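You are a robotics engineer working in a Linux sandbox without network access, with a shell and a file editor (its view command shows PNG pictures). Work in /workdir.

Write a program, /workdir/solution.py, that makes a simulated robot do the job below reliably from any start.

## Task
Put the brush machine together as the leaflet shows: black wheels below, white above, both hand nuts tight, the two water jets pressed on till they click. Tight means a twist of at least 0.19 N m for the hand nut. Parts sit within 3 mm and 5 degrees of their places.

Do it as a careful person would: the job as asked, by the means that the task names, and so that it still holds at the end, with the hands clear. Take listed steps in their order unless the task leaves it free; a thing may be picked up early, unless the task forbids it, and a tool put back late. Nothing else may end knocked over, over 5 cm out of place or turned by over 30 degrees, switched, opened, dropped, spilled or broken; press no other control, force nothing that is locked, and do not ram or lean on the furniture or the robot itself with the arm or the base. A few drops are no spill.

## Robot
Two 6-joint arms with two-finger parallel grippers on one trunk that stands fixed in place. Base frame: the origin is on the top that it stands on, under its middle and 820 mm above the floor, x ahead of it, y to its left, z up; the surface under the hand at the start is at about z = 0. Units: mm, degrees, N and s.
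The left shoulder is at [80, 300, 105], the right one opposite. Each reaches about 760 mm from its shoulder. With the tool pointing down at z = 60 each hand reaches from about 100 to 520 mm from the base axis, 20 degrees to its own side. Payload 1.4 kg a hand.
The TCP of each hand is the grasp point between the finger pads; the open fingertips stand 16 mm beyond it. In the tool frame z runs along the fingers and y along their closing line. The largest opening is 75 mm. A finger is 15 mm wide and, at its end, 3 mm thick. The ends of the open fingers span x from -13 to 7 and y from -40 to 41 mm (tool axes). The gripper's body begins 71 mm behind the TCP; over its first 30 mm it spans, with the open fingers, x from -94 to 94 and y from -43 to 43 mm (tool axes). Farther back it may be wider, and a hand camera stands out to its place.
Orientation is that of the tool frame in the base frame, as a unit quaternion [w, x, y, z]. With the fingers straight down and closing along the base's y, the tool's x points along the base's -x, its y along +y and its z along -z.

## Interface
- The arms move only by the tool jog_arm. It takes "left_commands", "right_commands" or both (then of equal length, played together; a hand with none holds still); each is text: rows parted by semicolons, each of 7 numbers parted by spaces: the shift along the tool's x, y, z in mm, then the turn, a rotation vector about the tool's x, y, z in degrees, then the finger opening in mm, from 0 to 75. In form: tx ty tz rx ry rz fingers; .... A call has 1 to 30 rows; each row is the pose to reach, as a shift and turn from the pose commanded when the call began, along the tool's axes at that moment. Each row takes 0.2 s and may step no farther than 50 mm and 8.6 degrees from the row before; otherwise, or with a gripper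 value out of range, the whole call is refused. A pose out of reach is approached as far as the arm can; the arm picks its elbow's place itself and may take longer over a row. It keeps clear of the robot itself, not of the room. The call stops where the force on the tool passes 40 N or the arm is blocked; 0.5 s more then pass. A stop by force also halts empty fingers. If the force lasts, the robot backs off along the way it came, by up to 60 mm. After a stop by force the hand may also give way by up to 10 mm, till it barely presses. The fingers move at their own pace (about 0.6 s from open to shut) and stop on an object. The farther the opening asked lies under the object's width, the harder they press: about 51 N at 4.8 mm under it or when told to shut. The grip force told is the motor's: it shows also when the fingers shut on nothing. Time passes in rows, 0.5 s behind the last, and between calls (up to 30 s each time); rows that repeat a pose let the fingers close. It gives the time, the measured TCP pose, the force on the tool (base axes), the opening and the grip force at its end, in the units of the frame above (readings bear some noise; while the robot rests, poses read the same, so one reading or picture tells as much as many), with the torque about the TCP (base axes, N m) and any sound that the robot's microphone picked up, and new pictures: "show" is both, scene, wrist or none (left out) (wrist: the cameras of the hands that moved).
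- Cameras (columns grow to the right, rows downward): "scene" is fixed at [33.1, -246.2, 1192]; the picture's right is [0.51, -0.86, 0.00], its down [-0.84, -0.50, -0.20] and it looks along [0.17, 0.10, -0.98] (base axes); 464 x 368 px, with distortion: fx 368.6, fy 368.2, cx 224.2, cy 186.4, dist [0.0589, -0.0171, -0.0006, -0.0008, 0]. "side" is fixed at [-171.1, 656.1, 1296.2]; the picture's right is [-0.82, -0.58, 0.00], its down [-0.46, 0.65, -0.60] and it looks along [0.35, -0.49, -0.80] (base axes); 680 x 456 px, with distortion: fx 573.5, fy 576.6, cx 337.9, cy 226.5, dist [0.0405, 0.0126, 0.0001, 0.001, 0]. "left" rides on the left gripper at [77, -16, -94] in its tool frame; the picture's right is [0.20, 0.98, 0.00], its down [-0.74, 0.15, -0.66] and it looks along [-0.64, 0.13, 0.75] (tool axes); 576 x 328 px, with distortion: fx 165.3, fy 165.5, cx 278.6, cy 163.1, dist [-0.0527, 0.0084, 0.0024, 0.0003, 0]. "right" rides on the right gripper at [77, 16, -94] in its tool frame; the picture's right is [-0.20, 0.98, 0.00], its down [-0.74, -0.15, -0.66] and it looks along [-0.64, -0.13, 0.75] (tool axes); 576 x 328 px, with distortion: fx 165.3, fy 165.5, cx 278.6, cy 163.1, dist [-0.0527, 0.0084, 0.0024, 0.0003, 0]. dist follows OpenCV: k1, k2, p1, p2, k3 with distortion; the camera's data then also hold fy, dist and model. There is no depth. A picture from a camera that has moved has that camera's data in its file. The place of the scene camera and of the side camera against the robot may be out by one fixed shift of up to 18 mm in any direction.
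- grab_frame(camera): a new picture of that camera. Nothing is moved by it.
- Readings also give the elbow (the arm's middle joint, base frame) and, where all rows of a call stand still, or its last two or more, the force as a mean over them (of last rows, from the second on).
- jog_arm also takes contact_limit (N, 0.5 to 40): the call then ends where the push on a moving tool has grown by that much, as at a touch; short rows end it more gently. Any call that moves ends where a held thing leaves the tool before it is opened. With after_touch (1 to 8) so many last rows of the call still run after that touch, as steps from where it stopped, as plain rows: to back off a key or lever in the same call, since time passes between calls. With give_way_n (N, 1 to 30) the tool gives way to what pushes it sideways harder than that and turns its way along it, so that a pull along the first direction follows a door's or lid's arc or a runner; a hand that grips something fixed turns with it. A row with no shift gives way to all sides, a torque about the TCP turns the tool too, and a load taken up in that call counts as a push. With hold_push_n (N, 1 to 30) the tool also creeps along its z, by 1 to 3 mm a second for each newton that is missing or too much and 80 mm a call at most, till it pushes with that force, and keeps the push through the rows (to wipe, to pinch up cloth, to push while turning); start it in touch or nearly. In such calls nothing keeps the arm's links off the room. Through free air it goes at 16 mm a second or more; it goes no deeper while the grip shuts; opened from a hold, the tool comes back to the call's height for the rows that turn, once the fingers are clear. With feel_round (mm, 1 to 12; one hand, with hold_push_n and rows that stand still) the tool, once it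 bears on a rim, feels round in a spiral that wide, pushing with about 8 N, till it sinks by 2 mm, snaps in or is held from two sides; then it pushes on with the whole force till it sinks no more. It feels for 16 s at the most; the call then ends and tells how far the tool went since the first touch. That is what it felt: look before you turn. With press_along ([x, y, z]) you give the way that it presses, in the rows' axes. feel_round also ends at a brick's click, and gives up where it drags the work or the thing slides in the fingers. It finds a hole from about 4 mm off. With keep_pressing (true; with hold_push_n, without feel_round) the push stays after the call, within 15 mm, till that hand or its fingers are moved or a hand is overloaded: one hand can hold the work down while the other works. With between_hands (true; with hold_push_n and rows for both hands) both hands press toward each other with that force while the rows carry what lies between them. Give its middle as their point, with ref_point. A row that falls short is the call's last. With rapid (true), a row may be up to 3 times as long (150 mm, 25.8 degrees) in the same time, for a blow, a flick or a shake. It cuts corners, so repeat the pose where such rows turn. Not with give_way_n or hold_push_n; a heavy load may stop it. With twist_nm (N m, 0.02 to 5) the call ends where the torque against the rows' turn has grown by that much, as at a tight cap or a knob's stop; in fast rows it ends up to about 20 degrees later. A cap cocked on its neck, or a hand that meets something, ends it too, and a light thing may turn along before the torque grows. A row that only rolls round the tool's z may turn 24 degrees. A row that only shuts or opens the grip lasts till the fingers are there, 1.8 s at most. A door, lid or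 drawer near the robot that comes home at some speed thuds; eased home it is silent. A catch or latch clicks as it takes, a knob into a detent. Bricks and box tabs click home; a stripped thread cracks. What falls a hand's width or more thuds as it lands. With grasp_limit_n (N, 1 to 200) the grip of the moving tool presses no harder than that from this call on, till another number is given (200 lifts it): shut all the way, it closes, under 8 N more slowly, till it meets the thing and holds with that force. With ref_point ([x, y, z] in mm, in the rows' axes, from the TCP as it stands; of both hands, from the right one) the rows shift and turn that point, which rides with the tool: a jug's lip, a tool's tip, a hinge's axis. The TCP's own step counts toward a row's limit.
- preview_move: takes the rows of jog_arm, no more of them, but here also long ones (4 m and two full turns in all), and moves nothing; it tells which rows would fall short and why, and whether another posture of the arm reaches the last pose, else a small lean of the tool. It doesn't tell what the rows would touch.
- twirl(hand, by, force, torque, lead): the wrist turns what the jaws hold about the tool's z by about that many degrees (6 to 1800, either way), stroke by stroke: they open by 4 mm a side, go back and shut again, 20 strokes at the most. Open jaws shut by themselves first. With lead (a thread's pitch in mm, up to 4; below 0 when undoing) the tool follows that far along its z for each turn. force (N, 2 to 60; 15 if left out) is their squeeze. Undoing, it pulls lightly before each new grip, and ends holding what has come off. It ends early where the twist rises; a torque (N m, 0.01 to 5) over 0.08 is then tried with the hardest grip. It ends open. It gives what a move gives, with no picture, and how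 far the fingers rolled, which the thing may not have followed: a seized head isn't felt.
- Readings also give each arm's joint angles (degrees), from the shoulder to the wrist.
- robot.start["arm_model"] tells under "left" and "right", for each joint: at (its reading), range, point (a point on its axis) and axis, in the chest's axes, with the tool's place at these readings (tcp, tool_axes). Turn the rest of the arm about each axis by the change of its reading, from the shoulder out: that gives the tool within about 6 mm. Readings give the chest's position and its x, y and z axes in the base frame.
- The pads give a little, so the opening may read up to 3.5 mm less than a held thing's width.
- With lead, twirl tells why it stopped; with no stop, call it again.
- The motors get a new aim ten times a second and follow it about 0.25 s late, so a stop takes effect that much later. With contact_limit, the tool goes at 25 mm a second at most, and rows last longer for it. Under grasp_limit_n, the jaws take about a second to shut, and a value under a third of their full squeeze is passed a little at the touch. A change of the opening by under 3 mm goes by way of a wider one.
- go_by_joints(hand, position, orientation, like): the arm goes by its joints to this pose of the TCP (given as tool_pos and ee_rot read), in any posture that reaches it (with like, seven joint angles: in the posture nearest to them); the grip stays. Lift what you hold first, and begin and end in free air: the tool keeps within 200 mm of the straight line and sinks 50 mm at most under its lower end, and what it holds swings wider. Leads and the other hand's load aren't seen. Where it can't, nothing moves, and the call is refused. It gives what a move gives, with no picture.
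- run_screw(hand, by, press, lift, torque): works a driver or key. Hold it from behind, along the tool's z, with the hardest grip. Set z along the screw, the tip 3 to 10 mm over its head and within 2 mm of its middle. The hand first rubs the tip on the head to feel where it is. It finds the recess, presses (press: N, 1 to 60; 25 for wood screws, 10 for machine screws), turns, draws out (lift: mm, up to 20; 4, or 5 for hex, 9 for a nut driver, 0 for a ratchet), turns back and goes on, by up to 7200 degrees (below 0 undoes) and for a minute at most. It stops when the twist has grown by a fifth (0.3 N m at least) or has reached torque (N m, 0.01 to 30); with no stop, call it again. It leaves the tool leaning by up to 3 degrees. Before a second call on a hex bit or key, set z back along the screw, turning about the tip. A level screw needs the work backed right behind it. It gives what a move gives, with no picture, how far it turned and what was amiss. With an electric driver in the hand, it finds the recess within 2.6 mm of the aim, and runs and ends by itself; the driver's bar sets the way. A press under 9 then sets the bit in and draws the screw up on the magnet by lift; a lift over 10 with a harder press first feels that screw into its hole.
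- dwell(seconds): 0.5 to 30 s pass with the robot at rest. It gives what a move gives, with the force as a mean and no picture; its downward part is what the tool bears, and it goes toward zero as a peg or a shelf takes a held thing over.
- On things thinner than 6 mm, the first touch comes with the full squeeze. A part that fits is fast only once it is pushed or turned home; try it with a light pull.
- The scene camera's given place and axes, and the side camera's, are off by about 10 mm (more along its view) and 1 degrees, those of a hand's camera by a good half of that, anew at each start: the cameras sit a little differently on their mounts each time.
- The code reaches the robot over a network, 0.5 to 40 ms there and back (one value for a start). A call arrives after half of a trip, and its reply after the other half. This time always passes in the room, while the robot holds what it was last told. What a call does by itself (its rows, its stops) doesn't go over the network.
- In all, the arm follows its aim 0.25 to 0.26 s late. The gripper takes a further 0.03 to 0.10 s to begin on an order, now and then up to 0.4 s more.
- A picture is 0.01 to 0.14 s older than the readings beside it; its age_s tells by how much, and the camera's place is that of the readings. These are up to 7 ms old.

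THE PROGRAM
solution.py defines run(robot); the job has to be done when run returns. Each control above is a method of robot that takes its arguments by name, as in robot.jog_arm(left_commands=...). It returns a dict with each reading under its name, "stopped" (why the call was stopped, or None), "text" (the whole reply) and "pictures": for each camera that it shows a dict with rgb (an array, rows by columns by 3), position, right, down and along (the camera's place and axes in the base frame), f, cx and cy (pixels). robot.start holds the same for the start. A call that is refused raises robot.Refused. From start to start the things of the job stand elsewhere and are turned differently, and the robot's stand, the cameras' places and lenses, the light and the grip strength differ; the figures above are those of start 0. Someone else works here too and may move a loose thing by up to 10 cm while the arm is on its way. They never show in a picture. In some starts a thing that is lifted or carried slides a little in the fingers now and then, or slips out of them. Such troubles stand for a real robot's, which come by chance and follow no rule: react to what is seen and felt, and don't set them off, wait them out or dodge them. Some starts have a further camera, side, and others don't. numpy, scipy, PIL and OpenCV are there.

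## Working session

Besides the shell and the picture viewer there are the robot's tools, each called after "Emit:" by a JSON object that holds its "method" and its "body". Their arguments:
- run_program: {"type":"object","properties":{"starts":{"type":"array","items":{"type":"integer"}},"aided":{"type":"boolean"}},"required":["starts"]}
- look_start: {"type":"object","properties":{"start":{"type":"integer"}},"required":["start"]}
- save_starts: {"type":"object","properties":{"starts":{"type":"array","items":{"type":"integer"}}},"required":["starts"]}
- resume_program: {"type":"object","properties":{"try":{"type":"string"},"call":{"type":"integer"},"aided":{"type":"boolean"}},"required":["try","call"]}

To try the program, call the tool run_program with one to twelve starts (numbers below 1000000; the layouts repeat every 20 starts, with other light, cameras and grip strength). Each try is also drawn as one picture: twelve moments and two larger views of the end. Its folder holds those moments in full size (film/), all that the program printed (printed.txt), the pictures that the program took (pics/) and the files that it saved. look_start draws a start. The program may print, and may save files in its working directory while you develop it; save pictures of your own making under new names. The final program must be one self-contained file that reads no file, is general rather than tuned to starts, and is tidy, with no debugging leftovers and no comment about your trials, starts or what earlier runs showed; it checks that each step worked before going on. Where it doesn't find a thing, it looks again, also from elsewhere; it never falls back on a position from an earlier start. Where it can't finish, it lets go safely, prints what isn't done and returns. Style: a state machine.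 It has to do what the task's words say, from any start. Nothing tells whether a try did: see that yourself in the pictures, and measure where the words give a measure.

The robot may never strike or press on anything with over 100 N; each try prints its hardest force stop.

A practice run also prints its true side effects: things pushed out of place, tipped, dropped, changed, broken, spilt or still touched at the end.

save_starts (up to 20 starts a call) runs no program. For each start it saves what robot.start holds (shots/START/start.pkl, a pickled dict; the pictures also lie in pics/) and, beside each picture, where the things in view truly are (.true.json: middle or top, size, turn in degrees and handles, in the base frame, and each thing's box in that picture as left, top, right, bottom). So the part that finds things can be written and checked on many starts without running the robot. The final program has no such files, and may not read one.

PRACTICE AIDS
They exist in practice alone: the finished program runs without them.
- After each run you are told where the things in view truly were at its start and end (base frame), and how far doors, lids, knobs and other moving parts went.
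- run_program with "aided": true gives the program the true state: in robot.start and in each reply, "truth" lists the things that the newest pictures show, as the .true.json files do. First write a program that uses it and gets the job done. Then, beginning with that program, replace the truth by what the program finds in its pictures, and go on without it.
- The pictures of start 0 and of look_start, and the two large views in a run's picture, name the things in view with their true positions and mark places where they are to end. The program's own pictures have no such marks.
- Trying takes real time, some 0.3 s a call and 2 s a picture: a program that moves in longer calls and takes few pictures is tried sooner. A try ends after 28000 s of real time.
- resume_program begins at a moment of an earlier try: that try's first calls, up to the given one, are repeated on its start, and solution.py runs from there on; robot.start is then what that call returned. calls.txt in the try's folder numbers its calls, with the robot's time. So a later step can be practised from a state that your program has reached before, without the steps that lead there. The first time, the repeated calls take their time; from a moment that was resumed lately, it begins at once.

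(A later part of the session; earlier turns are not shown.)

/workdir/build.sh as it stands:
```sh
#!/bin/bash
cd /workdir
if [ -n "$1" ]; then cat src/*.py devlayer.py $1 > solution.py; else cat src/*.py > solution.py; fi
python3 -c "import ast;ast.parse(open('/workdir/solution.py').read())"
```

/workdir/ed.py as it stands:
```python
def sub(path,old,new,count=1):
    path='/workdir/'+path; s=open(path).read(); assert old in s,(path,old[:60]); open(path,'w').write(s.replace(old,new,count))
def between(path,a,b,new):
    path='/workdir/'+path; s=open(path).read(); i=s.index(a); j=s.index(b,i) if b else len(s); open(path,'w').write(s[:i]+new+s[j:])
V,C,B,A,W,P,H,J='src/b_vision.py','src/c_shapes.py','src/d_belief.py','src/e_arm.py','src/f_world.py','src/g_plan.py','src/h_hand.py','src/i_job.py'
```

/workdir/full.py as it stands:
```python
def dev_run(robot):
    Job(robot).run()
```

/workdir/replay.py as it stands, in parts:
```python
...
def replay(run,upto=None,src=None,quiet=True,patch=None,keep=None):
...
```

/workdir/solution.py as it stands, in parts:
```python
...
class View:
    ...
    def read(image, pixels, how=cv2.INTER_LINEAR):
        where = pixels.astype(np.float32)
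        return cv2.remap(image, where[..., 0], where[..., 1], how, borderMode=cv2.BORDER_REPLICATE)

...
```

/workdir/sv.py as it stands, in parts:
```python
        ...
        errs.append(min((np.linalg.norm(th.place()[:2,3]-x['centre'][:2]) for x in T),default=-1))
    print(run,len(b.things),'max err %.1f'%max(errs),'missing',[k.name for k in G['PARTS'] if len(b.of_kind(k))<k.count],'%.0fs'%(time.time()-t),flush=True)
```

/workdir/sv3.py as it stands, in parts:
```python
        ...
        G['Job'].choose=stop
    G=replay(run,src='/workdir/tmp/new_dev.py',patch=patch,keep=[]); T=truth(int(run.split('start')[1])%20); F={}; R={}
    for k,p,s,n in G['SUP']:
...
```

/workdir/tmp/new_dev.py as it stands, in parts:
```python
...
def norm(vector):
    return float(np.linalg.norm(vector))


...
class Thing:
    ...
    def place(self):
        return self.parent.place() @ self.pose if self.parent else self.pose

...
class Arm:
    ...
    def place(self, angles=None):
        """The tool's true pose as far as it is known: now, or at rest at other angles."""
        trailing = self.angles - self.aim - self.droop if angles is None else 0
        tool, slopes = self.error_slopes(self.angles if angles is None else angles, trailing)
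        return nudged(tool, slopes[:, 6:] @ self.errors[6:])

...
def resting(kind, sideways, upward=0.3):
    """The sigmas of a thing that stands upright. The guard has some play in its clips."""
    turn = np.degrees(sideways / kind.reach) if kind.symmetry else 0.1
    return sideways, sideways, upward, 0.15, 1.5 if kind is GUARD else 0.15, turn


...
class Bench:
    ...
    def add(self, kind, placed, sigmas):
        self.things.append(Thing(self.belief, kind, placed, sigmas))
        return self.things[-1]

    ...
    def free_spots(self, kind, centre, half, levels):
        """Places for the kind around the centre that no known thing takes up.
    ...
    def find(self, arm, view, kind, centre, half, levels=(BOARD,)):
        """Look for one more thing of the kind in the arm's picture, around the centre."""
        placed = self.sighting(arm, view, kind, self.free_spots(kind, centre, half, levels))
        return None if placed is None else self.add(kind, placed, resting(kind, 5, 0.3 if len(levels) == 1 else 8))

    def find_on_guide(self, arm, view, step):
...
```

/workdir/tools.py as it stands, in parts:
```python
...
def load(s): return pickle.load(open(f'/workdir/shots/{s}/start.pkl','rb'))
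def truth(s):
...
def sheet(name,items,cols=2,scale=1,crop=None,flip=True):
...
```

View /workdir/tmp/v.png

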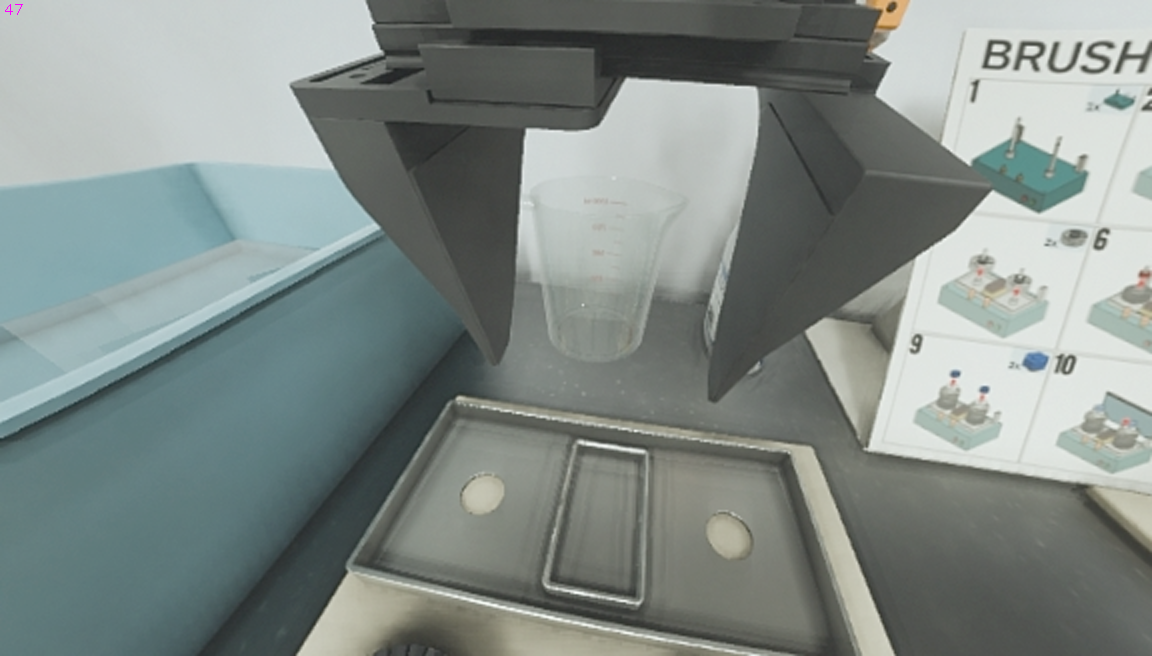

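```bash
cd /workdir; python3 - <<'E'
from ed import *
sub(W,'''        return None if placed is None else self.add(kind, placed, resting(kind, 5, 0.3 if len(levels) == 1 else 8))
''','''        if placed is None or not len(self.free_spots(kind, placed[:2, 3], 0, levels)):
            return None
        return self.add(kind, placed, resting(kind, 5, 0.3 if len(levels) == 1 else 8))
''')
E
./build.sh full.py; cp solution.py tmp/new_dev.py
cat > sv4.py <<'E'
import sys
from replay import *
from tools import truth
for run in sys.argv[1:]:
    def patch(G):
        def stop(j): raise Done
        G['Job'].choose=stop
    G=replay(run,src='/workdir/tmp/new_dev.py',patch=patch,keep=[]); T=truth(int(run.split('start')[1])%20); b=G['J'].bench
    print(run,len(b.things),'max err %.1f'%max(min(np.linalg.norm(t.place()[:2,3]-x['centre'][:2]) for x in T if G['NAMES'].get(x['name']) is t.kind) for t in b.things),flush=True)
E
export OMP_NUM_THREADS=1; (timeout 100 python3 sv4.py 016_start125 020_start148 017_start74 > tmp/a.txt 2>&1 & timeout 100 python3 sv4.py 020_start150 016_start122 016_start15 > tmp/b.txt 2>&1; wait); cat tmp/a.txt tmp/b.txt; ./build.sh; awk 'length>120' solution.py | wc -l; cp solution.py old/solution_021.py; cp -r src old/src_021
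```

```text
016_start125 16 max err 7.1
020_start148 16 max err 7.9
017_start74 16 max err 11.0
020_start150 16 max err 5.5
016_start122 16 max err 12.0
016_start15 16 max err 6.2
0
```

Emit:
{"method": "run_program", "body": {"starts": [168,158,159,142]}}

```text
start 168: the program ran to its end; ended at 2058 s after 953 calls; force stops 0; side effects: none; picture: runs/021_start168/film.png
truly, at the start (base frame, mm): brush machine base middle [354.0, -166.0, 113.0], turned -90.0 degrees; splash pan middle [480.0, 327.0, 21.0], turned -90.0 degrees; sole brush middle [424.0, -361.0, 30.0], turned -90.0 degrees; splash guard middle [519.0, -466.0, 70.0], turned -90.0 degrees; black brush wheel middle [368.0, 393.0, 29.0], turned -90.0 degrees; spacer ring middle [284.0, 393.0, 19.0], turned -90.0 degrees; white brush wheel middle [429.0, -449.0, 29.0], turned -90.0 degrees; clamp disc middle [331.0, -376.0, 17.0], turned -90.0 degrees; black brush wheel middle [367.0, 273.0, 29.0], turned -90.0 degrees; spacer ring middle [283.0, 323.0, 19.0], turned -90.0 degrees; white brush wheel middle [429.0, -554.0, 29.0], turned -90.0 degrees; clamp disc middle [331.0, -456.0, 17.0], turned -90.0 degrees; hand nut middle [267.0, -476.0, 23.0], turned -90.0 degrees; water jet middle [283.0, 258.0, 27.0], turned -90.0 degrees; hand nut middle [267.0, -556.0, 23.0], turned -90.0 degrees; water jet middle [283.0, 203.0, 27.0], turned -90.0 degrees
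truly, at the end (base frame, mm): brush machine base middle [354.0, -166.0, 113.0], turned -90.0 degrees; splash pan middle [355.0, -166.0, 91.0], turned 90.0 degrees; sole brush middle [356.0, -166.0, 103.0], turned -90.0 degrees; splash guard middle [427.0, -166.0, 140.0], turned 90.0 degrees; black brush wheel middle [355.0, -91.0, 119.0], turned -167.0 degrees; spacer ring middle [355.0, -91.0, 143.0], turned 143.0 degrees; white brush wheel middle [355.0, -241.0, 167.0], turned -52.0 degrees; clamp disc middle [355.0, -241.0, 188.0], turned -81.0 degrees; black brush wheel middle [355.0, -241.0, 119.0], turned 160.0 degrees; spacer ring middle [354.0, -241.0, 143.0], turned 179.0 degrees; white brush wheel middle [355.0, -91.0, 167.0], turned -22.0 degrees; clamp disc middle [355.0, -91.0, 188.0], turned -39.0 degrees; hand nut middle [354.0, -241.0, 205.0], turned -19.0 degrees; water jet middle [278.0, -198.0, 105.0], turned 161.0 degrees; hand nut middle [354.0, -91.0, 205.0], turned 5.0 degrees; water jet middle [278.0, -134.0, 105.0], turned -111.0 degrees
The water jet has clicked on.
lower: the water jet has missed its guide
lower: the water jet has missed its guide
The water jet has clicked on.
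pick: the black wheel is not where it was
The hand nut is tight: the wrist reads 1.10 N m.
The hand nut is tight: the wrist reads 0.75 N m.
The brush machine is together.

start 158: the program ran to its end; ended at 1829 s after 836 calls; force stops 0; side effects: none; picture: runs/021_start158/film.png
truly, at the start (base frame, mm): brush machine base middle [354.0, -166.0, 113.0], turned -90.0 degrees; splash pan middle [456.0, 333.0, 21.0], turned -94.0 degrees; sole brush middle [424.0, -361.0, 30.0], turned -90.0 degrees; splash guard middle [519.0, -466.0, 70.0], turned -90.0 degrees; black brush wheel middle [348.0, 405.0, 29.0], turned -94.0 degrees; spacer ring middle [264.0, 410.0, 19.0], turned -94.0 degrees; white brush wheel middle [429.0, -449.0, 29.0], turned -90.0 degrees; clamp disc middle [331.0, -376.0, 17.0], turned -90.0 degrees; black brush wheel middle [340.0, 285.0, 29.0], turned -94.0 degrees; spacer ring middle [259.0, 340.0, 19.0], turned -94.0 degrees; white brush wheel middle [429.0, -554.0, 29.0], turned -90.0 degrees; clamp disc middle [331.0, -456.0, 17.0], turned -90.0 degrees; hand nut middle [267.0, -476.0, 23.0], turned -90.0 degrees; water jet middle [255.0, 275.0, 27.0], turned -94.0 degrees; hand nut middle [267.0, -556.0, 23.0], turned -90.0 degrees; water jet middle [252.0, 220.0, 27.0], turned -94.0 degrees
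truly, at the end (base frame, mm): brush machine base middle [354.0, -167.0, 113.0], turned -90.0 degrees; splash pan middle [355.0, -167.0, 91.0], turned 90.0 degrees; sole brush middle [355.0, -167.0, 103.0], turned -90.0 degrees; splash guard middle [429.0, -167.0, 140.0], turned 90.0 degrees; black brush wheel middle [355.0, -92.0, 119.0], turned -144.0 degrees; spacer ring middle [355.0, -92.0, 143.0], turned -116.0 degrees; white brush wheel middle [355.0, -242.0, 167.0], turned -54.0 degrees; clamp disc middle [355.0, -242.0, 188.0], turned -80.0 degrees; black brush wheel middle [355.0, -242.0, 119.0], turned 155.0 degrees; spacer ring middle [355.0, -242.0, 143.0], turned -175.0 degrees; white brush wheel middle [355.0, -92.0, 167.0], turned -21.0 degrees; clamp disc middle [355.0, -92.0, 188.0], turned -40.0 degrees; hand nut middle [354.0, -242.0, 205.0], turned -20.0 degrees; water jet middle [278.0, -199.0, 105.0], turned 156.0 degrees; hand nut middle [354.0, -92.0, 205.0], turned 9.0 degrees; water jet middle [278.0, -135.0, 105.0], turned -134.0 degrees
The water jet has clicked on.
The water jet has clicked on.
The hand nut is tight: the wrist reads 0.90 N m.
The hand nut is tight: the wrist reads 0.89 N m.
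The brush machine is together.

start 159: the program ran to its end; ended at 1776 s after 813 calls; force stops 0; side effects: none; picture: runs/021_start159/film.png
truly, at the start (base frame, mm): brush machine base middle [354.0, -166.0, 113.0], turned -90.0 degrees; splash pan middle [464.0, 340.0, 21.0], turned -86.0 degrees; sole brush middle [424.0, -361.0, 30.0], turned -90.0 degrees; splash guard middle [519.0, -466.0, 70.0], turned -90.0 degrees; black brush wheel middle [347.0, 397.0, 29.0], turned -86.0 degrees; spacer ring middle [263.0, 391.0, 19.0], turned -86.0 degrees; white brush wheel middle [429.0, -449.0, 29.0], turned -90.0 degrees; clamp disc middle [331.0, -376.0, 17.0], turned -90.0 degrees; black brush wheel middle [355.0, 277.0, 29.0], turned -86.0 degrees; spacer ring middle [267.0, 322.0, 19.0], turned -86.0 degrees; white brush wheel middle [429.0, -554.0, 29.0], turned -90.0 degrees; clamp disc middle [331.0, -456.0, 17.0], turned -90.0 degrees; hand nut middle [267.0, -476.0, 23.0], turned -90.0 degrees; water jet middle [272.0, 257.0, 27.0], turned -86.0 degrees; hand nut middle [267.0, -556.0, 23.0], turned -90.0 degrees; water jet middle [275.0, 202.0, 27.0], turned -86.0 degrees
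truly, at the end (base frame, mm): brush machine base middle [354.0, -167.0, 113.0], turned -90.0 degrees; splash pan middle [355.0, -167.0, 91.0], turned 90.0 degrees; sole brush middle [355.0, -167.0, 103.0], turned -90.0 degrees; splash guard middle [428.0, -167.0, 140.0], turned 90.0 degrees; black brush wheel middle [354.0, -92.0, 119.0], turned -156.0 degrees; spacer ring middle [354.0, -92.0, 143.0], turned -108.0 degrees; white brush wheel middle [354.0, -242.0, 167.0], turned -52.0 degrees; clamp disc middle [355.0, -242.0, 188.0], turned -80.0 degrees; black brush wheel middle [355.0, -242.0, 119.0], turned -155.0 degrees; spacer ring middle [355.0, -242.0, 143.0], turned 124.0 degrees; white brush wheel middle [355.0, -92.0, 167.0], turned -21.0 degrees; clamp disc middle [355.0, -92.0, 188.0], turned -40.0 degrees; hand nut middle [354.0, -242.0, 205.0], turned -13.0 degrees; water jet middle [278.0, -199.0, 105.0], turned -96.0 degrees; hand nut middle [354.0, -92.0, 205.0], turned 10.0 degrees; water jet middle [278.0, -135.0, 105.0], turned -107.0 degrees
The water jet has clicked on.
The water jet has clicked on.
The hand nut is tight: the wrist reads 0.92 N m.
The hand nut is tight: the wrist reads 0.71 N m.
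The brush machine is together.

start 142: the simulator could not run this start; take another
```

```bash
cd /workdir; for d in runs/018_* runs/021_*; do echo $d $(stat -c %y $d/film.png 2>/dev/null | cut -c12-19) $(ls $d | wc -l); done; cmp solution.py old/solution_021.py && echo same
```

```text
runs/018_start143 00:00:00 6
runs/018_start148 00:00:00 6
runs/018_start150 00:00:00 6
runs/018_start152 00:00:00 6
runs/018_start155 00:00:00 6
runs/018_start157 00:00:00 6
runs/021_start158 00:00:00 6
runs/021_start159 00:00:00 6
runs/021_start168 00:00:00 6
same
```

View /workdir/runs/021_start168/film.png

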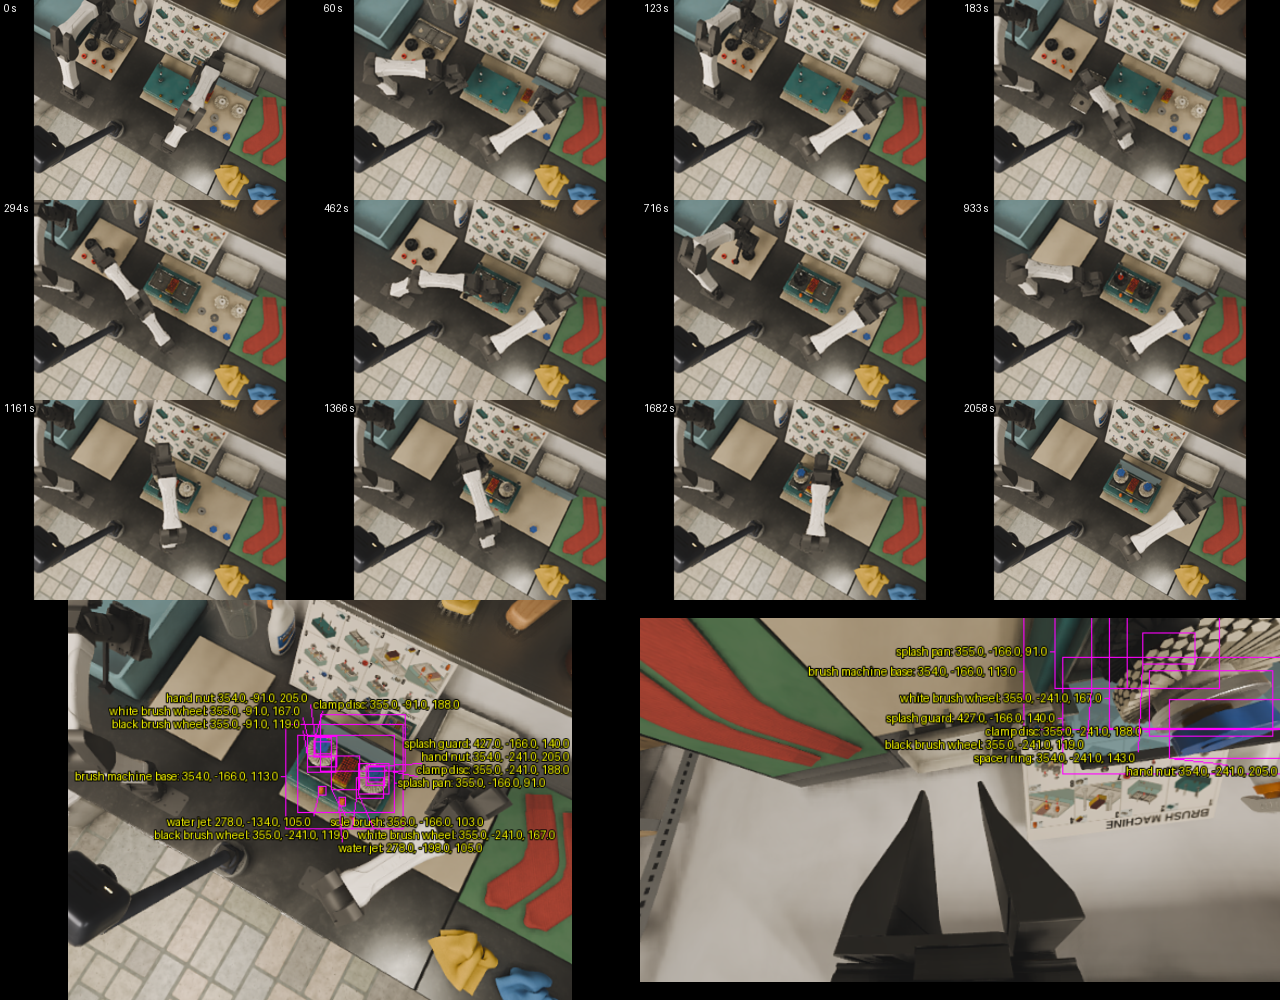

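Emit:
{"method": "run_program", "body": {"starts": [161,164,145,169,171,153,174]}}

```text
start 161: the program ran to its end; ended at 1829 s after 860 calls; force stops 0; side effects: none; picture: runs/022_start161/film.png
truly, at the start (base frame, mm): brush machine base middle [354.0, -166.0, 113.0], turned -90.0 degrees; splash pan middle [470.0, 346.0, 21.0], turned -87.0 degrees; sole brush middle [424.0, -361.0, 30.0], turned -90.0 degrees; splash guard middle [519.0, -466.0, 70.0], turned -90.0 degrees; black brush wheel middle [353.0, 405.0, 29.0], turned -87.0 degrees; spacer ring middle [270.0, 400.0, 19.0], turned -87.0 degrees; white brush wheel middle [429.0, -449.0, 29.0], turned -90.0 degrees; clamp disc middle [331.0, -376.0, 17.0], turned -90.0 degrees; black brush wheel middle [360.0, 285.0, 29.0], turned -87.0 degrees; spacer ring middle [273.0, 330.0, 19.0], turned -87.0 degrees; white brush wheel middle [429.0, -554.0, 29.0], turned -90.0 degrees; clamp disc middle [331.0, -456.0, 17.0], turned -90.0 degrees; hand nut middle [267.0, -476.0, 23.0], turned -90.0 degrees; water jet middle [277.0, 265.0, 27.0], turned -87.0 degrees; hand nut middle [267.0, -556.0, 23.0], turned -90.0 degrees; water jet middle [280.0, 210.0, 27.0], turned -87.0 degrees
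truly, at the end (base frame, mm): brush machine base middle [354.0, -166.0, 113.0], turned -90.0 degrees; splash pan middle [355.0, -166.0, 91.0], turned 90.0 degrees; sole brush middle [355.0, -166.0, 103.0], turned -90.0 degrees; splash guard middle [428.0, -166.0, 140.0], turned 90.0 degrees; black brush wheel middle [355.0, -92.0, 119.0], turned -158.0 degrees; spacer ring middle [355.0, -91.0, 143.0], turned -108.0 degrees; white brush wheel middle [355.0, -91.0, 167.0], turned -39.0 degrees; clamp disc middle [354.0, -241.0, 188.0], turned -80.0 degrees; black brush wheel middle [354.0, -241.0, 119.0], turned -144.0 degrees; spacer ring middle [355.0, -241.0, 143.0], turned -177.0 degrees; white brush wheel middle [354.0, -241.0, 167.0], turned -57.0 degrees; clamp disc middle [354.0, -91.0, 188.0], turned -39.0 degrees; hand nut middle [354.0, -241.0, 205.0], turned -15.0 degrees; water jet middle [278.0, -198.0, 105.0], turned 173.0 degrees; hand nut middle [354.0, -91.0, 205.0], turned 0.0 degrees; water jet middle [278.0, -134.0, 105.0], turned -108.0 degrees
The water jet has clicked on.
The water jet has clicked on.
The hand nut is tight: the wrist reads 0.75 N m.
The hand nut is tight: the wrist reads 0.78 N m.
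The brush machine is together.

start 164: the program ran to its end; ended at 1277 s after 570 calls; force stops 0; side effects: none; picture: runs/022_start164/film.png
truly, at the start (base frame, mm): brush machine base middle [354.0, -166.0, 113.0], turned -90.0 degrees; splash pan middle [443.0, 335.0, 21.0], turned -90.0 degrees; sole brush middle [424.0, -361.0, 30.0], turned -90.0 degrees; splash guard middle [519.0, -466.0, 70.0], turned -90.0 degrees; black brush wheel middle [331.0, 401.0, 29.0], turned -90.0 degrees; spacer ring middle [247.0, 401.0, 19.0], turned -90.0 degrees; white brush wheel middle [429.0, -449.0, 29.0], turned -90.0 degrees; clamp disc middle [331.0, -376.0, 17.0], turned -90.0 degrees; black brush wheel middle [330.0, 281.0, 29.0], turned -90.0 degrees; spacer ring middle [246.0, 331.0, 19.0], turned -90.0 degrees; white brush wheel middle [429.0, -554.0, 29.0], turned -90.0 degrees; clamp disc middle [331.0, -456.0, 17.0], turned -90.0 degrees; hand nut middle [267.0, -476.0, 23.0], turned -90.0 degrees; water jet middle [245.0, 266.0, 27.0], turned -90.0 degrees; hand nut middle [267.0, -556.0, 23.0], turned -90.0 degrees; water jet middle [245.0, 211.0, 27.0], turned -90.0 degrees
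truly, at the end (base frame, mm): brush machine base middle [354.0, -167.0, 113.0], turned -90.0 degrees; splash pan middle [355.0, -166.0, 91.0], turned 90.0 degrees; sole brush middle [355.0, -166.0, 103.0], turned -90.0 degrees; splash guard middle [519.0, -466.0, 70.0], turned -90.0 degrees; black brush wheel middle [353.0, -92.0, 119.0], turned -140.0 degrees; spacer ring middle [354.0, -92.0, 143.0], turned -116.0 degrees; white brush wheel middle [429.0, -450.0, 29.0], turned -90.0 degrees; clamp disc middle [331.0, -377.0, 17.0], turned -90.0 degrees; black brush wheel middle [355.0, -241.0, 119.0], turned 173.0 degrees; spacer ring middle [355.0, -241.0, 143.0], turned -175.0 degrees; white brush wheel middle [429.0, -555.0, 29.0], turned -90.0 degrees; clamp disc middle [331.0, -457.0, 17.0], turned -90.0 degrees; hand nut middle [267.0, -477.0, 23.0], turned -90.0 degrees; water jet middle [278.0, -199.0, 105.0], turned 158.0 degrees; hand nut middle [267.0, -557.0, 23.0], turned -90.0 degrees; water jet middle [278.0, -135.0, 105.0], turned -131.0 degrees
The water jet has clicked on.
The water jet has clicked on.
pick: the left arm was stopped: stopped in row 6 (left hand): the held thing left the tool; the commanded pose is now the measured one
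search: the white wheel is nowhere to be seen
search: the white wheel is nowhere to be seen
Not done: white wheel, white wheel, clamp disc, clamp disc, hand nut, hand nut, splash guard

start 145: the program ran to its end; ended at 1835 s after 871 calls; force stops 0; side effects: none; picture: runs/022_start145/film.png
truly, at the start (base frame, mm): brush machine base middle [354.0, -166.0, 113.0], turned -90.0 degrees; splash pan middle [463.0, 325.0, 21.0], turned -88.0 degrees; sole brush middle [424.0, -361.0, 30.0], turned -90.0 degrees; splash guard middle [519.0, -466.0, 70.0], turned -90.0 degrees; black brush wheel middle [347.0, 385.0, 29.0], turned -88.0 degrees; spacer ring middle [263.0, 382.0, 19.0], turned -88.0 degrees; white brush wheel middle [429.0, -449.0, 29.0], turned -90.0 degrees; clamp disc middle [331.0, -376.0, 17.0], turned -90.0 degrees; black brush wheel middle [352.0, 265.0, 29.0], turned -88.0 degrees; spacer ring middle [266.0, 312.0, 19.0], turned -88.0 degrees; white brush wheel middle [429.0, -554.0, 29.0], turned -90.0 degrees; clamp disc middle [331.0, -456.0, 17.0], turned -90.0 degrees; hand nut middle [267.0, -476.0, 23.0], turned -90.0 degrees; water jet middle [269.0, 247.0, 27.0], turned -88.0 degrees; hand nut middle [267.0, -556.0, 23.0], turned -90.0 degrees; water jet middle [271.0, 192.0, 27.0], turned -88.0 degrees
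truly, at the end (base frame, mm): brush machine base middle [354.0, -166.0, 113.0], turned -90.0 degrees; splash pan middle [354.0, -166.0, 91.0], turned 90.0 degrees; sole brush middle [354.0, -166.0, 103.0], turned -90.0 degrees; splash guard middle [428.0, -165.0, 140.0], turned 90.0 degrees; black brush wheel middle [354.0, -92.0, 119.0], turned -159.0 degrees; spacer ring middle [354.0, -241.0, 143.0], turned 124.0 degrees; white brush wheel middle [354.0, -241.0, 167.0], turned -52.0 degrees; clamp disc middle [354.0, -241.0, 188.0], turned -80.0 degrees; black brush wheel middle [354.0, -241.0, 119.0], turned -178.0 degrees; spacer ring middle [354.0, -92.0, 143.0], turned -72.0 degrees; white brush wheel middle [354.0, -91.0, 167.0], turned -21.0 degrees; clamp disc middle [354.0, -92.0, 188.0], turned -39.0 degrees; hand nut middle [354.0, -241.0, 205.0], turned -20.0 degrees; water jet middle [278.0, -198.0, 105.0], turned -97.0 degrees; hand nut middle [354.0, -91.0, 205.0], turned 5.0 degrees; water jet middle [278.0, -134.0, 105.0], turned -108.0 degrees
The water jet has clicked on.
The water jet has clicked on.
The hand nut is tight: the wrist reads 0.67 N m.
The hand nut is tight: the wrist reads 0.67 N m.
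The brush machine is together.

start 169: the program ran to its end; ended at 1781 s after 803 calls; force stops 0; side effects: none; picture: runs/022_start169/film.png
truly, at the start (base frame, mm): brush machine base middle [354.0, -166.0, 113.0], turned -90.0 degrees; splash pan middle [439.0, 337.0, 21.0], turned -90.0 degrees; sole brush middle [424.0, -361.0, 30.0], turned -90.0 degrees; splash guard middle [519.0, -466.0, 70.0], turned -90.0 degrees; black brush wheel middle [326.0, 402.0, 29.0], turned -90.0 degrees; spacer ring middle [242.0, 401.0, 19.0], turned -90.0 degrees; white brush wheel middle [429.0, -449.0, 29.0], turned -90.0 degrees; clamp disc middle [331.0, -376.0, 17.0], turned -90.0 degrees; black brush wheel middle [326.0, 282.0, 29.0], turned -90.0 degrees; spacer ring middle [242.0, 331.0, 19.0], turned -90.0 degrees; white brush wheel middle [429.0, -554.0, 29.0], turned -90.0 degrees; clamp disc middle [331.0, -456.0, 17.0], turned -90.0 degrees; hand nut middle [267.0, -476.0, 23.0], turned -90.0 degrees; water jet middle [242.0, 266.0, 27.0], turned -90.0 degrees; hand nut middle [267.0, -556.0, 23.0], turned -90.0 degrees; water jet middle [242.0, 211.0, 27.0], turned -90.0 degrees
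truly, at the end (base frame, mm): brush machine base middle [354.0, -167.0, 113.0], turned -90.0 degrees; splash pan middle [355.0, -166.0, 91.0], turned 90.0 degrees; sole brush middle [356.0, -166.0, 103.0], turned -90.0 degrees; splash guard middle [428.0, -168.0, 140.0], turned 90.0 degrees; black brush wheel middle [355.0, -92.0, 119.0], turned -140.0 degrees; spacer ring middle [355.0, -92.0, 143.0], turned -110.0 degrees; white brush wheel middle [355.0, -242.0, 167.0], turned -51.0 degrees; clamp disc middle [355.0, -241.0, 188.0], turned -79.0 degrees; black brush wheel middle [355.0, -242.0, 119.0], turned -180.0 degrees; spacer ring middle [355.0, -241.0, 143.0], turned 98.0 degrees; white brush wheel middle [354.0, -91.0, 167.0], turned -21.0 degrees; clamp disc middle [355.0, -91.0, 188.0], turned -38.0 degrees; hand nut middle [354.0, -242.0, 205.0], turned -14.0 degrees; water jet middle [278.0, -199.0, 105.0], turned 160.0 degrees; hand nut middle [354.0, -92.0, 205.0], turned 14.0 degrees; water jet middle [278.0, -135.0, 105.0], turned -130.0 degrees
The water jet has clicked on.
The water jet has clicked on.
The hand nut is tight: the wrist reads 1.01 N m.
The hand nut is tight: the wrist reads 0.77 N m.
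The brush machine is together.

start 171: the program ran to its end; ended at 1834 s after 820 calls; force stops 0; side effects: none; picture: runs/022_start171/film.png
truly, at the start (base frame, mm): brush machine base middle [354.0, -166.0, 113.0], turned -90.0 degrees; splash pan middle [470.0, 325.0, 21.0], turned -90.0 degrees; sole brush middle [424.0, -361.0, 30.0], turned -90.0 degrees; splash guard middle [519.0, -466.0, 70.0], turned -90.0 degrees; black brush wheel middle [356.0, 390.0, 29.0], turned -90.0 degrees; spacer ring middle [272.0, 390.0, 19.0], turned -90.0 degrees; white brush wheel middle [429.0, -449.0, 29.0], turned -90.0 degrees; clamp disc middle [331.0, -376.0, 17.0], turned -90.0 degrees; black brush wheel middle [357.0, 270.0, 29.0], turned -90.0 degrees; spacer ring middle [273.0, 320.0, 19.0], turned -90.0 degrees; white brush wheel middle [429.0, -554.0, 29.0], turned -90.0 degrees; clamp disc middle [331.0, -456.0, 17.0], turned -90.0 degrees; hand nut middle [267.0, -476.0, 23.0], turned -90.0 degrees; water jet middle [273.0, 255.0, 27.0], turned -90.0 degrees; hand nut middle [267.0, -556.0, 23.0], turned -90.0 degrees; water jet middle [273.0, 200.0, 27.0], turned -90.0 degrees
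truly, at the end (base frame, mm): brush machine base middle [354.0, -166.0, 113.0], turned -90.0 degrees; splash pan middle [355.0, -165.0, 91.0], turned 90.0 degrees; sole brush middle [355.0, -165.0, 103.0], turned -90.0 degrees; splash guard middle [428.0, -166.0, 140.0], turned 90.0 degrees; black brush wheel middle [355.0, -91.0, 119.0], turned -168.0 degrees; spacer ring middle [355.0, -92.0, 143.0], turned 142.0 degrees; white brush wheel middle [354.0, -91.0, 167.0], turned -40.0 degrees; clamp disc middle [354.0, -241.0, 188.0], turned -80.0 degrees; black brush wheel middle [354.0, -242.0, 119.0], turned 173.0 degrees; spacer ring middle [354.0, -241.0, 143.0], turned -171.0 degrees; white brush wheel middle [354.0, -241.0, 167.0], turned -51.0 degrees; clamp disc middle [355.0, -91.0, 188.0], turned -40.0 degrees; hand nut middle [354.0, -241.0, 205.0], turned -15.0 degrees; water jet middle [278.0, -198.0, 105.0], turned 170.0 degrees; hand nut middle [354.0, -91.0, 205.0], turned 10.0 degrees; water jet middle [278.0, -134.0, 105.0], turned -111.0 degrees
The water jet has clicked on.
The water jet has clicked on.
The hand nut is tight: the wrist reads 0.73 N m.
The hand nut is tight: the wrist reads 1.13 N m.
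The brush machine is together.

start 153: the program ran to its end; ended at 1922 s after 900 calls; force stops 0; side effects: none; picture: runs/022_start153/film.png
truly, at the start (base frame, mm): brush machine base middle [354.0, -166.0, 113.0], turned -90.0 degrees; splash pan middle [428.0, 326.0, 21.0], turned -93.0 degrees; sole brush middle [424.0, -361.0, 30.0], turned -90.0 degrees; splash guard middle [519.0, -466.0, 70.0], turned -90.0 degrees; black brush wheel middle [319.0, 396.0, 29.0], turned -93.0 degrees; spacer ring middle [235.0, 401.0, 19.0], turned -93.0 degrees; white brush wheel middle [429.0, -449.0, 29.0], turned -90.0 degrees; clamp disc middle [331.0, -376.0, 17.0], turned -90.0 degrees; black brush wheel middle [313.0, 277.0, 29.0], turned -93.0 degrees; spacer ring middle [231.0, 331.0, 19.0], turned -93.0 degrees; white brush wheel middle [429.0, -554.0, 29.0], turned -90.0 degrees; clamp disc middle [331.0, -456.0, 17.0], turned -90.0 degrees; hand nut middle [267.0, -476.0, 23.0], turned -90.0 degrees; water jet middle [228.0, 266.0, 27.0], turned -93.0 degrees; hand nut middle [267.0, -556.0, 23.0], turned -90.0 degrees; water jet middle [225.0, 211.0, 27.0], turned -93.0 degrees
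truly, at the end (base frame, mm): brush machine base middle [354.0, -167.0, 113.0], turned -90.0 degrees; splash pan middle [355.0, -167.0, 91.0], turned 90.0 degrees; sole brush middle [355.0, -167.0, 103.0], turned -90.0 degrees; splash guard middle [428.0, -166.0, 140.0], turned 90.0 degrees; black brush wheel middle [355.0, -92.0, 119.0], turned 166.0 degrees; spacer ring middle [354.0, -92.0, 143.0], turned 126.0 degrees; white brush wheel middle [354.0, -242.0, 167.0], turned -51.0 degrees; clamp disc middle [354.0, -242.0, 188.0], turned -80.0 degrees; black brush wheel middle [354.0, -242.0, 119.0], turned 175.0 degrees; spacer ring middle [354.0, -241.0, 143.0], turned 95.0 degrees; white brush wheel middle [354.0, -91.0, 167.0], turned -21.0 degrees; clamp disc middle [354.0, -92.0, 188.0], turned -40.0 degrees; hand nut middle [354.0, -242.0, 205.0], turned -21.0 degrees; water jet middle [278.0, -199.0, 105.0], turned -84.0 degrees; hand nut middle [354.0, -92.0, 205.0], turned 3.0 degrees; water jet middle [278.0, -135.0, 105.0], turned -133.0 degrees
pick: the sole brush is not where it was
pick: the fingers do not get down to the sole brush
The water jet has clicked on.
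The water jet has clicked on.
The hand nut is tight: the wrist reads 1.05 N m.
The hand nut is tight: the wrist reads 0.67 N m.
The brush machine is together.

start 174: the program ran to its end; ended at 1913 s after 862 calls; force stops 0; side effects: none; picture: runs/022_start174/film.png
truly, at the start (base frame, mm): brush machine base middle [354.0, -166.0, 113.0], turned -90.0 degrees; splash pan middle [440.0, 339.0, 21.0], turned -82.0 degrees; sole brush middle [424.0, -361.0, 30.0], turned -90.0 degrees; splash guard middle [519.0, -466.0, 70.0], turned -90.0 degrees; black brush wheel middle [319.0, 387.0, 29.0], turned -82.0 degrees; spacer ring middle [236.0, 375.0, 19.0], turned -82.0 degrees; white brush wheel middle [429.0, -449.0, 29.0], turned -90.0 degrees; clamp disc middle [331.0, -376.0, 17.0], turned -90.0 degrees; black brush wheel middle [336.0, 269.0, 29.0], turned -82.0 degrees; spacer ring middle [246.0, 306.0, 19.0], turned -82.0 degrees; white brush wheel middle [429.0, -554.0, 29.0], turned -90.0 degrees; clamp disc middle [331.0, -456.0, 17.0], turned -90.0 degrees; hand nut middle [267.0, -476.0, 23.0], turned -90.0 degrees; water jet middle [255.0, 242.0, 27.0], turned -82.0 degrees; hand nut middle [267.0, -556.0, 23.0], turned -90.0 degrees; water jet middle [263.0, 187.0, 27.0], turned -82.0 degrees
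truly, at the end (base frame, mm): brush machine base middle [354.0, -166.0, 113.0], turned -90.0 degrees; splash pan middle [355.0, -166.0, 91.0], turned 90.0 degrees; sole brush middle [355.0, -167.0, 103.0], turned -90.0 degrees; splash guard middle [428.0, -166.0, 140.0], turned 90.0 degrees; black brush wheel middle [354.0, -241.0, 119.0], turned 158.0 degrees; spacer ring middle [354.0, -92.0, 143.0], turned 139.0 degrees; white brush wheel middle [354.0, -91.0, 167.0], turned -40.0 degrees; clamp disc middle [354.0, -241.0, 188.0], turned -80.0 degrees; black brush wheel middle [354.0, -92.0, 119.0], turned -152.0 degrees; spacer ring middle [354.0, -241.0, 143.0], turned -142.0 degrees; white brush wheel middle [354.0, -241.0, 167.0], turned -51.0 degrees; clamp disc middle [354.0, -91.0, 188.0], turned -40.0 degrees; hand nut middle [354.0, -241.0, 205.0], turned -16.0 degrees; water jet middle [278.0, -198.0, 105.0], turned -110.0 degrees; hand nut middle [354.0, -91.0, 205.0], turned 0.0 degrees; water jet middle [278.0, -134.0, 105.0], turned -122.0 degrees
The water jet has clicked on.
The water jet has clicked on.
The hand nut is tight: the wrist reads 0.77 N m.
The hand nut is tight: the wrist reads 0.95 N m.
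The brush machine is together.
```

```bash
cd /workdir; cat runs/022_start164/printed.txt; python3 - <<'E'
import glob,json,cv2,numpy as np
from tools import sheet
fs=sorted(glob.glob('runs/022_start164/pics/*_right.png'))
it=[]
for f in fs:
    j=json.load(open(f[:-4]+'.json')); p=np.round(j['position'])
    if p[1]<-380 and not f.endswith('000_right.png'):
        print(f.split('/')[-1], p, np.round(j['along'],2)); it.append((f.split('/')[-1],cv2.imread(f)[...,::-1].copy()))
sheet('v.png',it[:9],3,1)
E
```

```text
The water jet has clicked on.
The water jet has clicked on.
pick: the left arm was stopped: stopped in row 6 (left hand): the held thing left the tool; the commanded pose is now the measured one
search: the white wheel is nowhere to be seen
search: the white wheel is nowhere to be seen
Not done: white wheel, white wheel, clamp disc, clamp disc, hand nut, hand nut, splash guard
007_right.png [ 373. -402.  300.] [ 0.96 -0.13  0.26]
009_right.png [ 374. -402.  301.] [ 0.95 -0.13  0.27]
011_right.png [ 374. -402.  301.] [ 0.95 -0.13  0.27]
013_right.png [ 374. -402.  301.] [ 0.95 -0.13  0.27]
061_right.png [ 211. -409.  226.] [ 0.73 -0.32 -0.61]
064_right.png [ 272. -483.  226.] [ 0.77  0.16 -0.61]
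521_right.png [ 245. -388.  214.] [ 0.55 -0.59 -0.59]
534_right.png [ 332. -400.  215.] [ 0.62 -0.5  -0.6 ]
610_right.png [ 243. -387.  212.] [ 0.55 -0.58 -0.6 ]
622_right.png [ 331. -399.  214.] [ 0.62 -0.5  -0.6 ]
```

View /workdir/tmp/v.png

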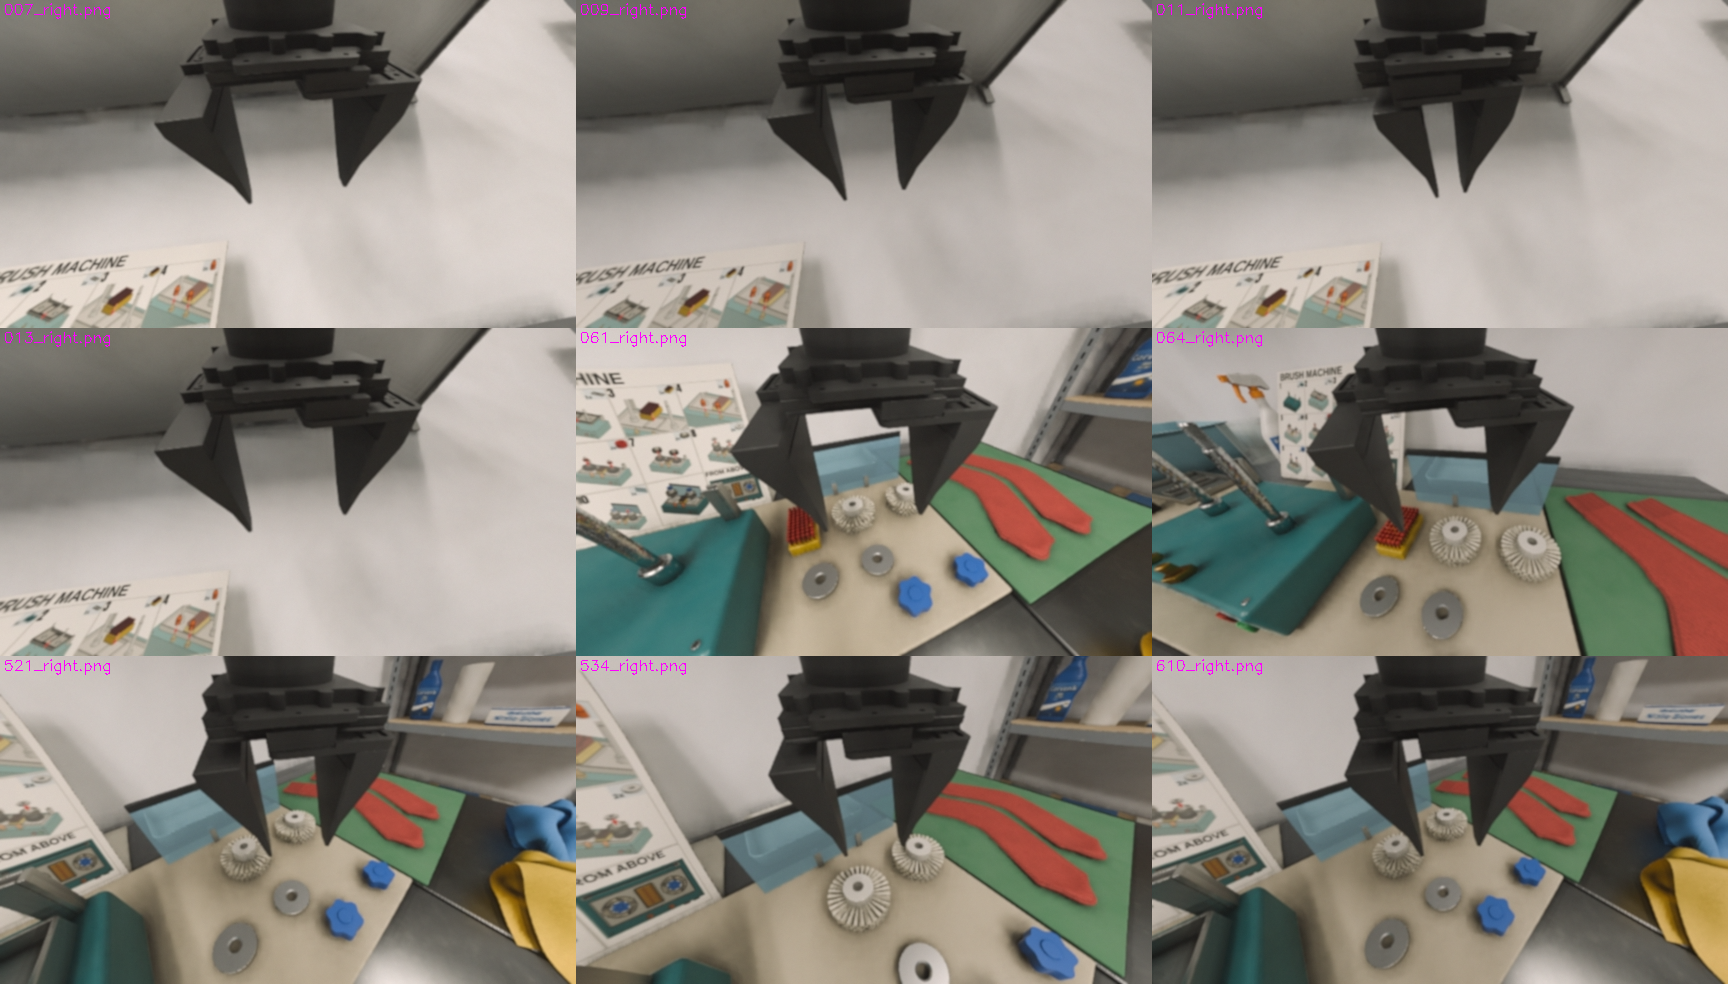

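```bash
cd /workdir && cmp solution.py old/solution_021.py && echo identical && python3 -c "import ast;ast.parse(open('solution.py').read());print('parses')" && wc -l solution.py && grep -nE "open\(|np\.load|imread|imwrite|pickle|truth" solution.py | head
```

```text
identical
parses
2036 solution.py
```

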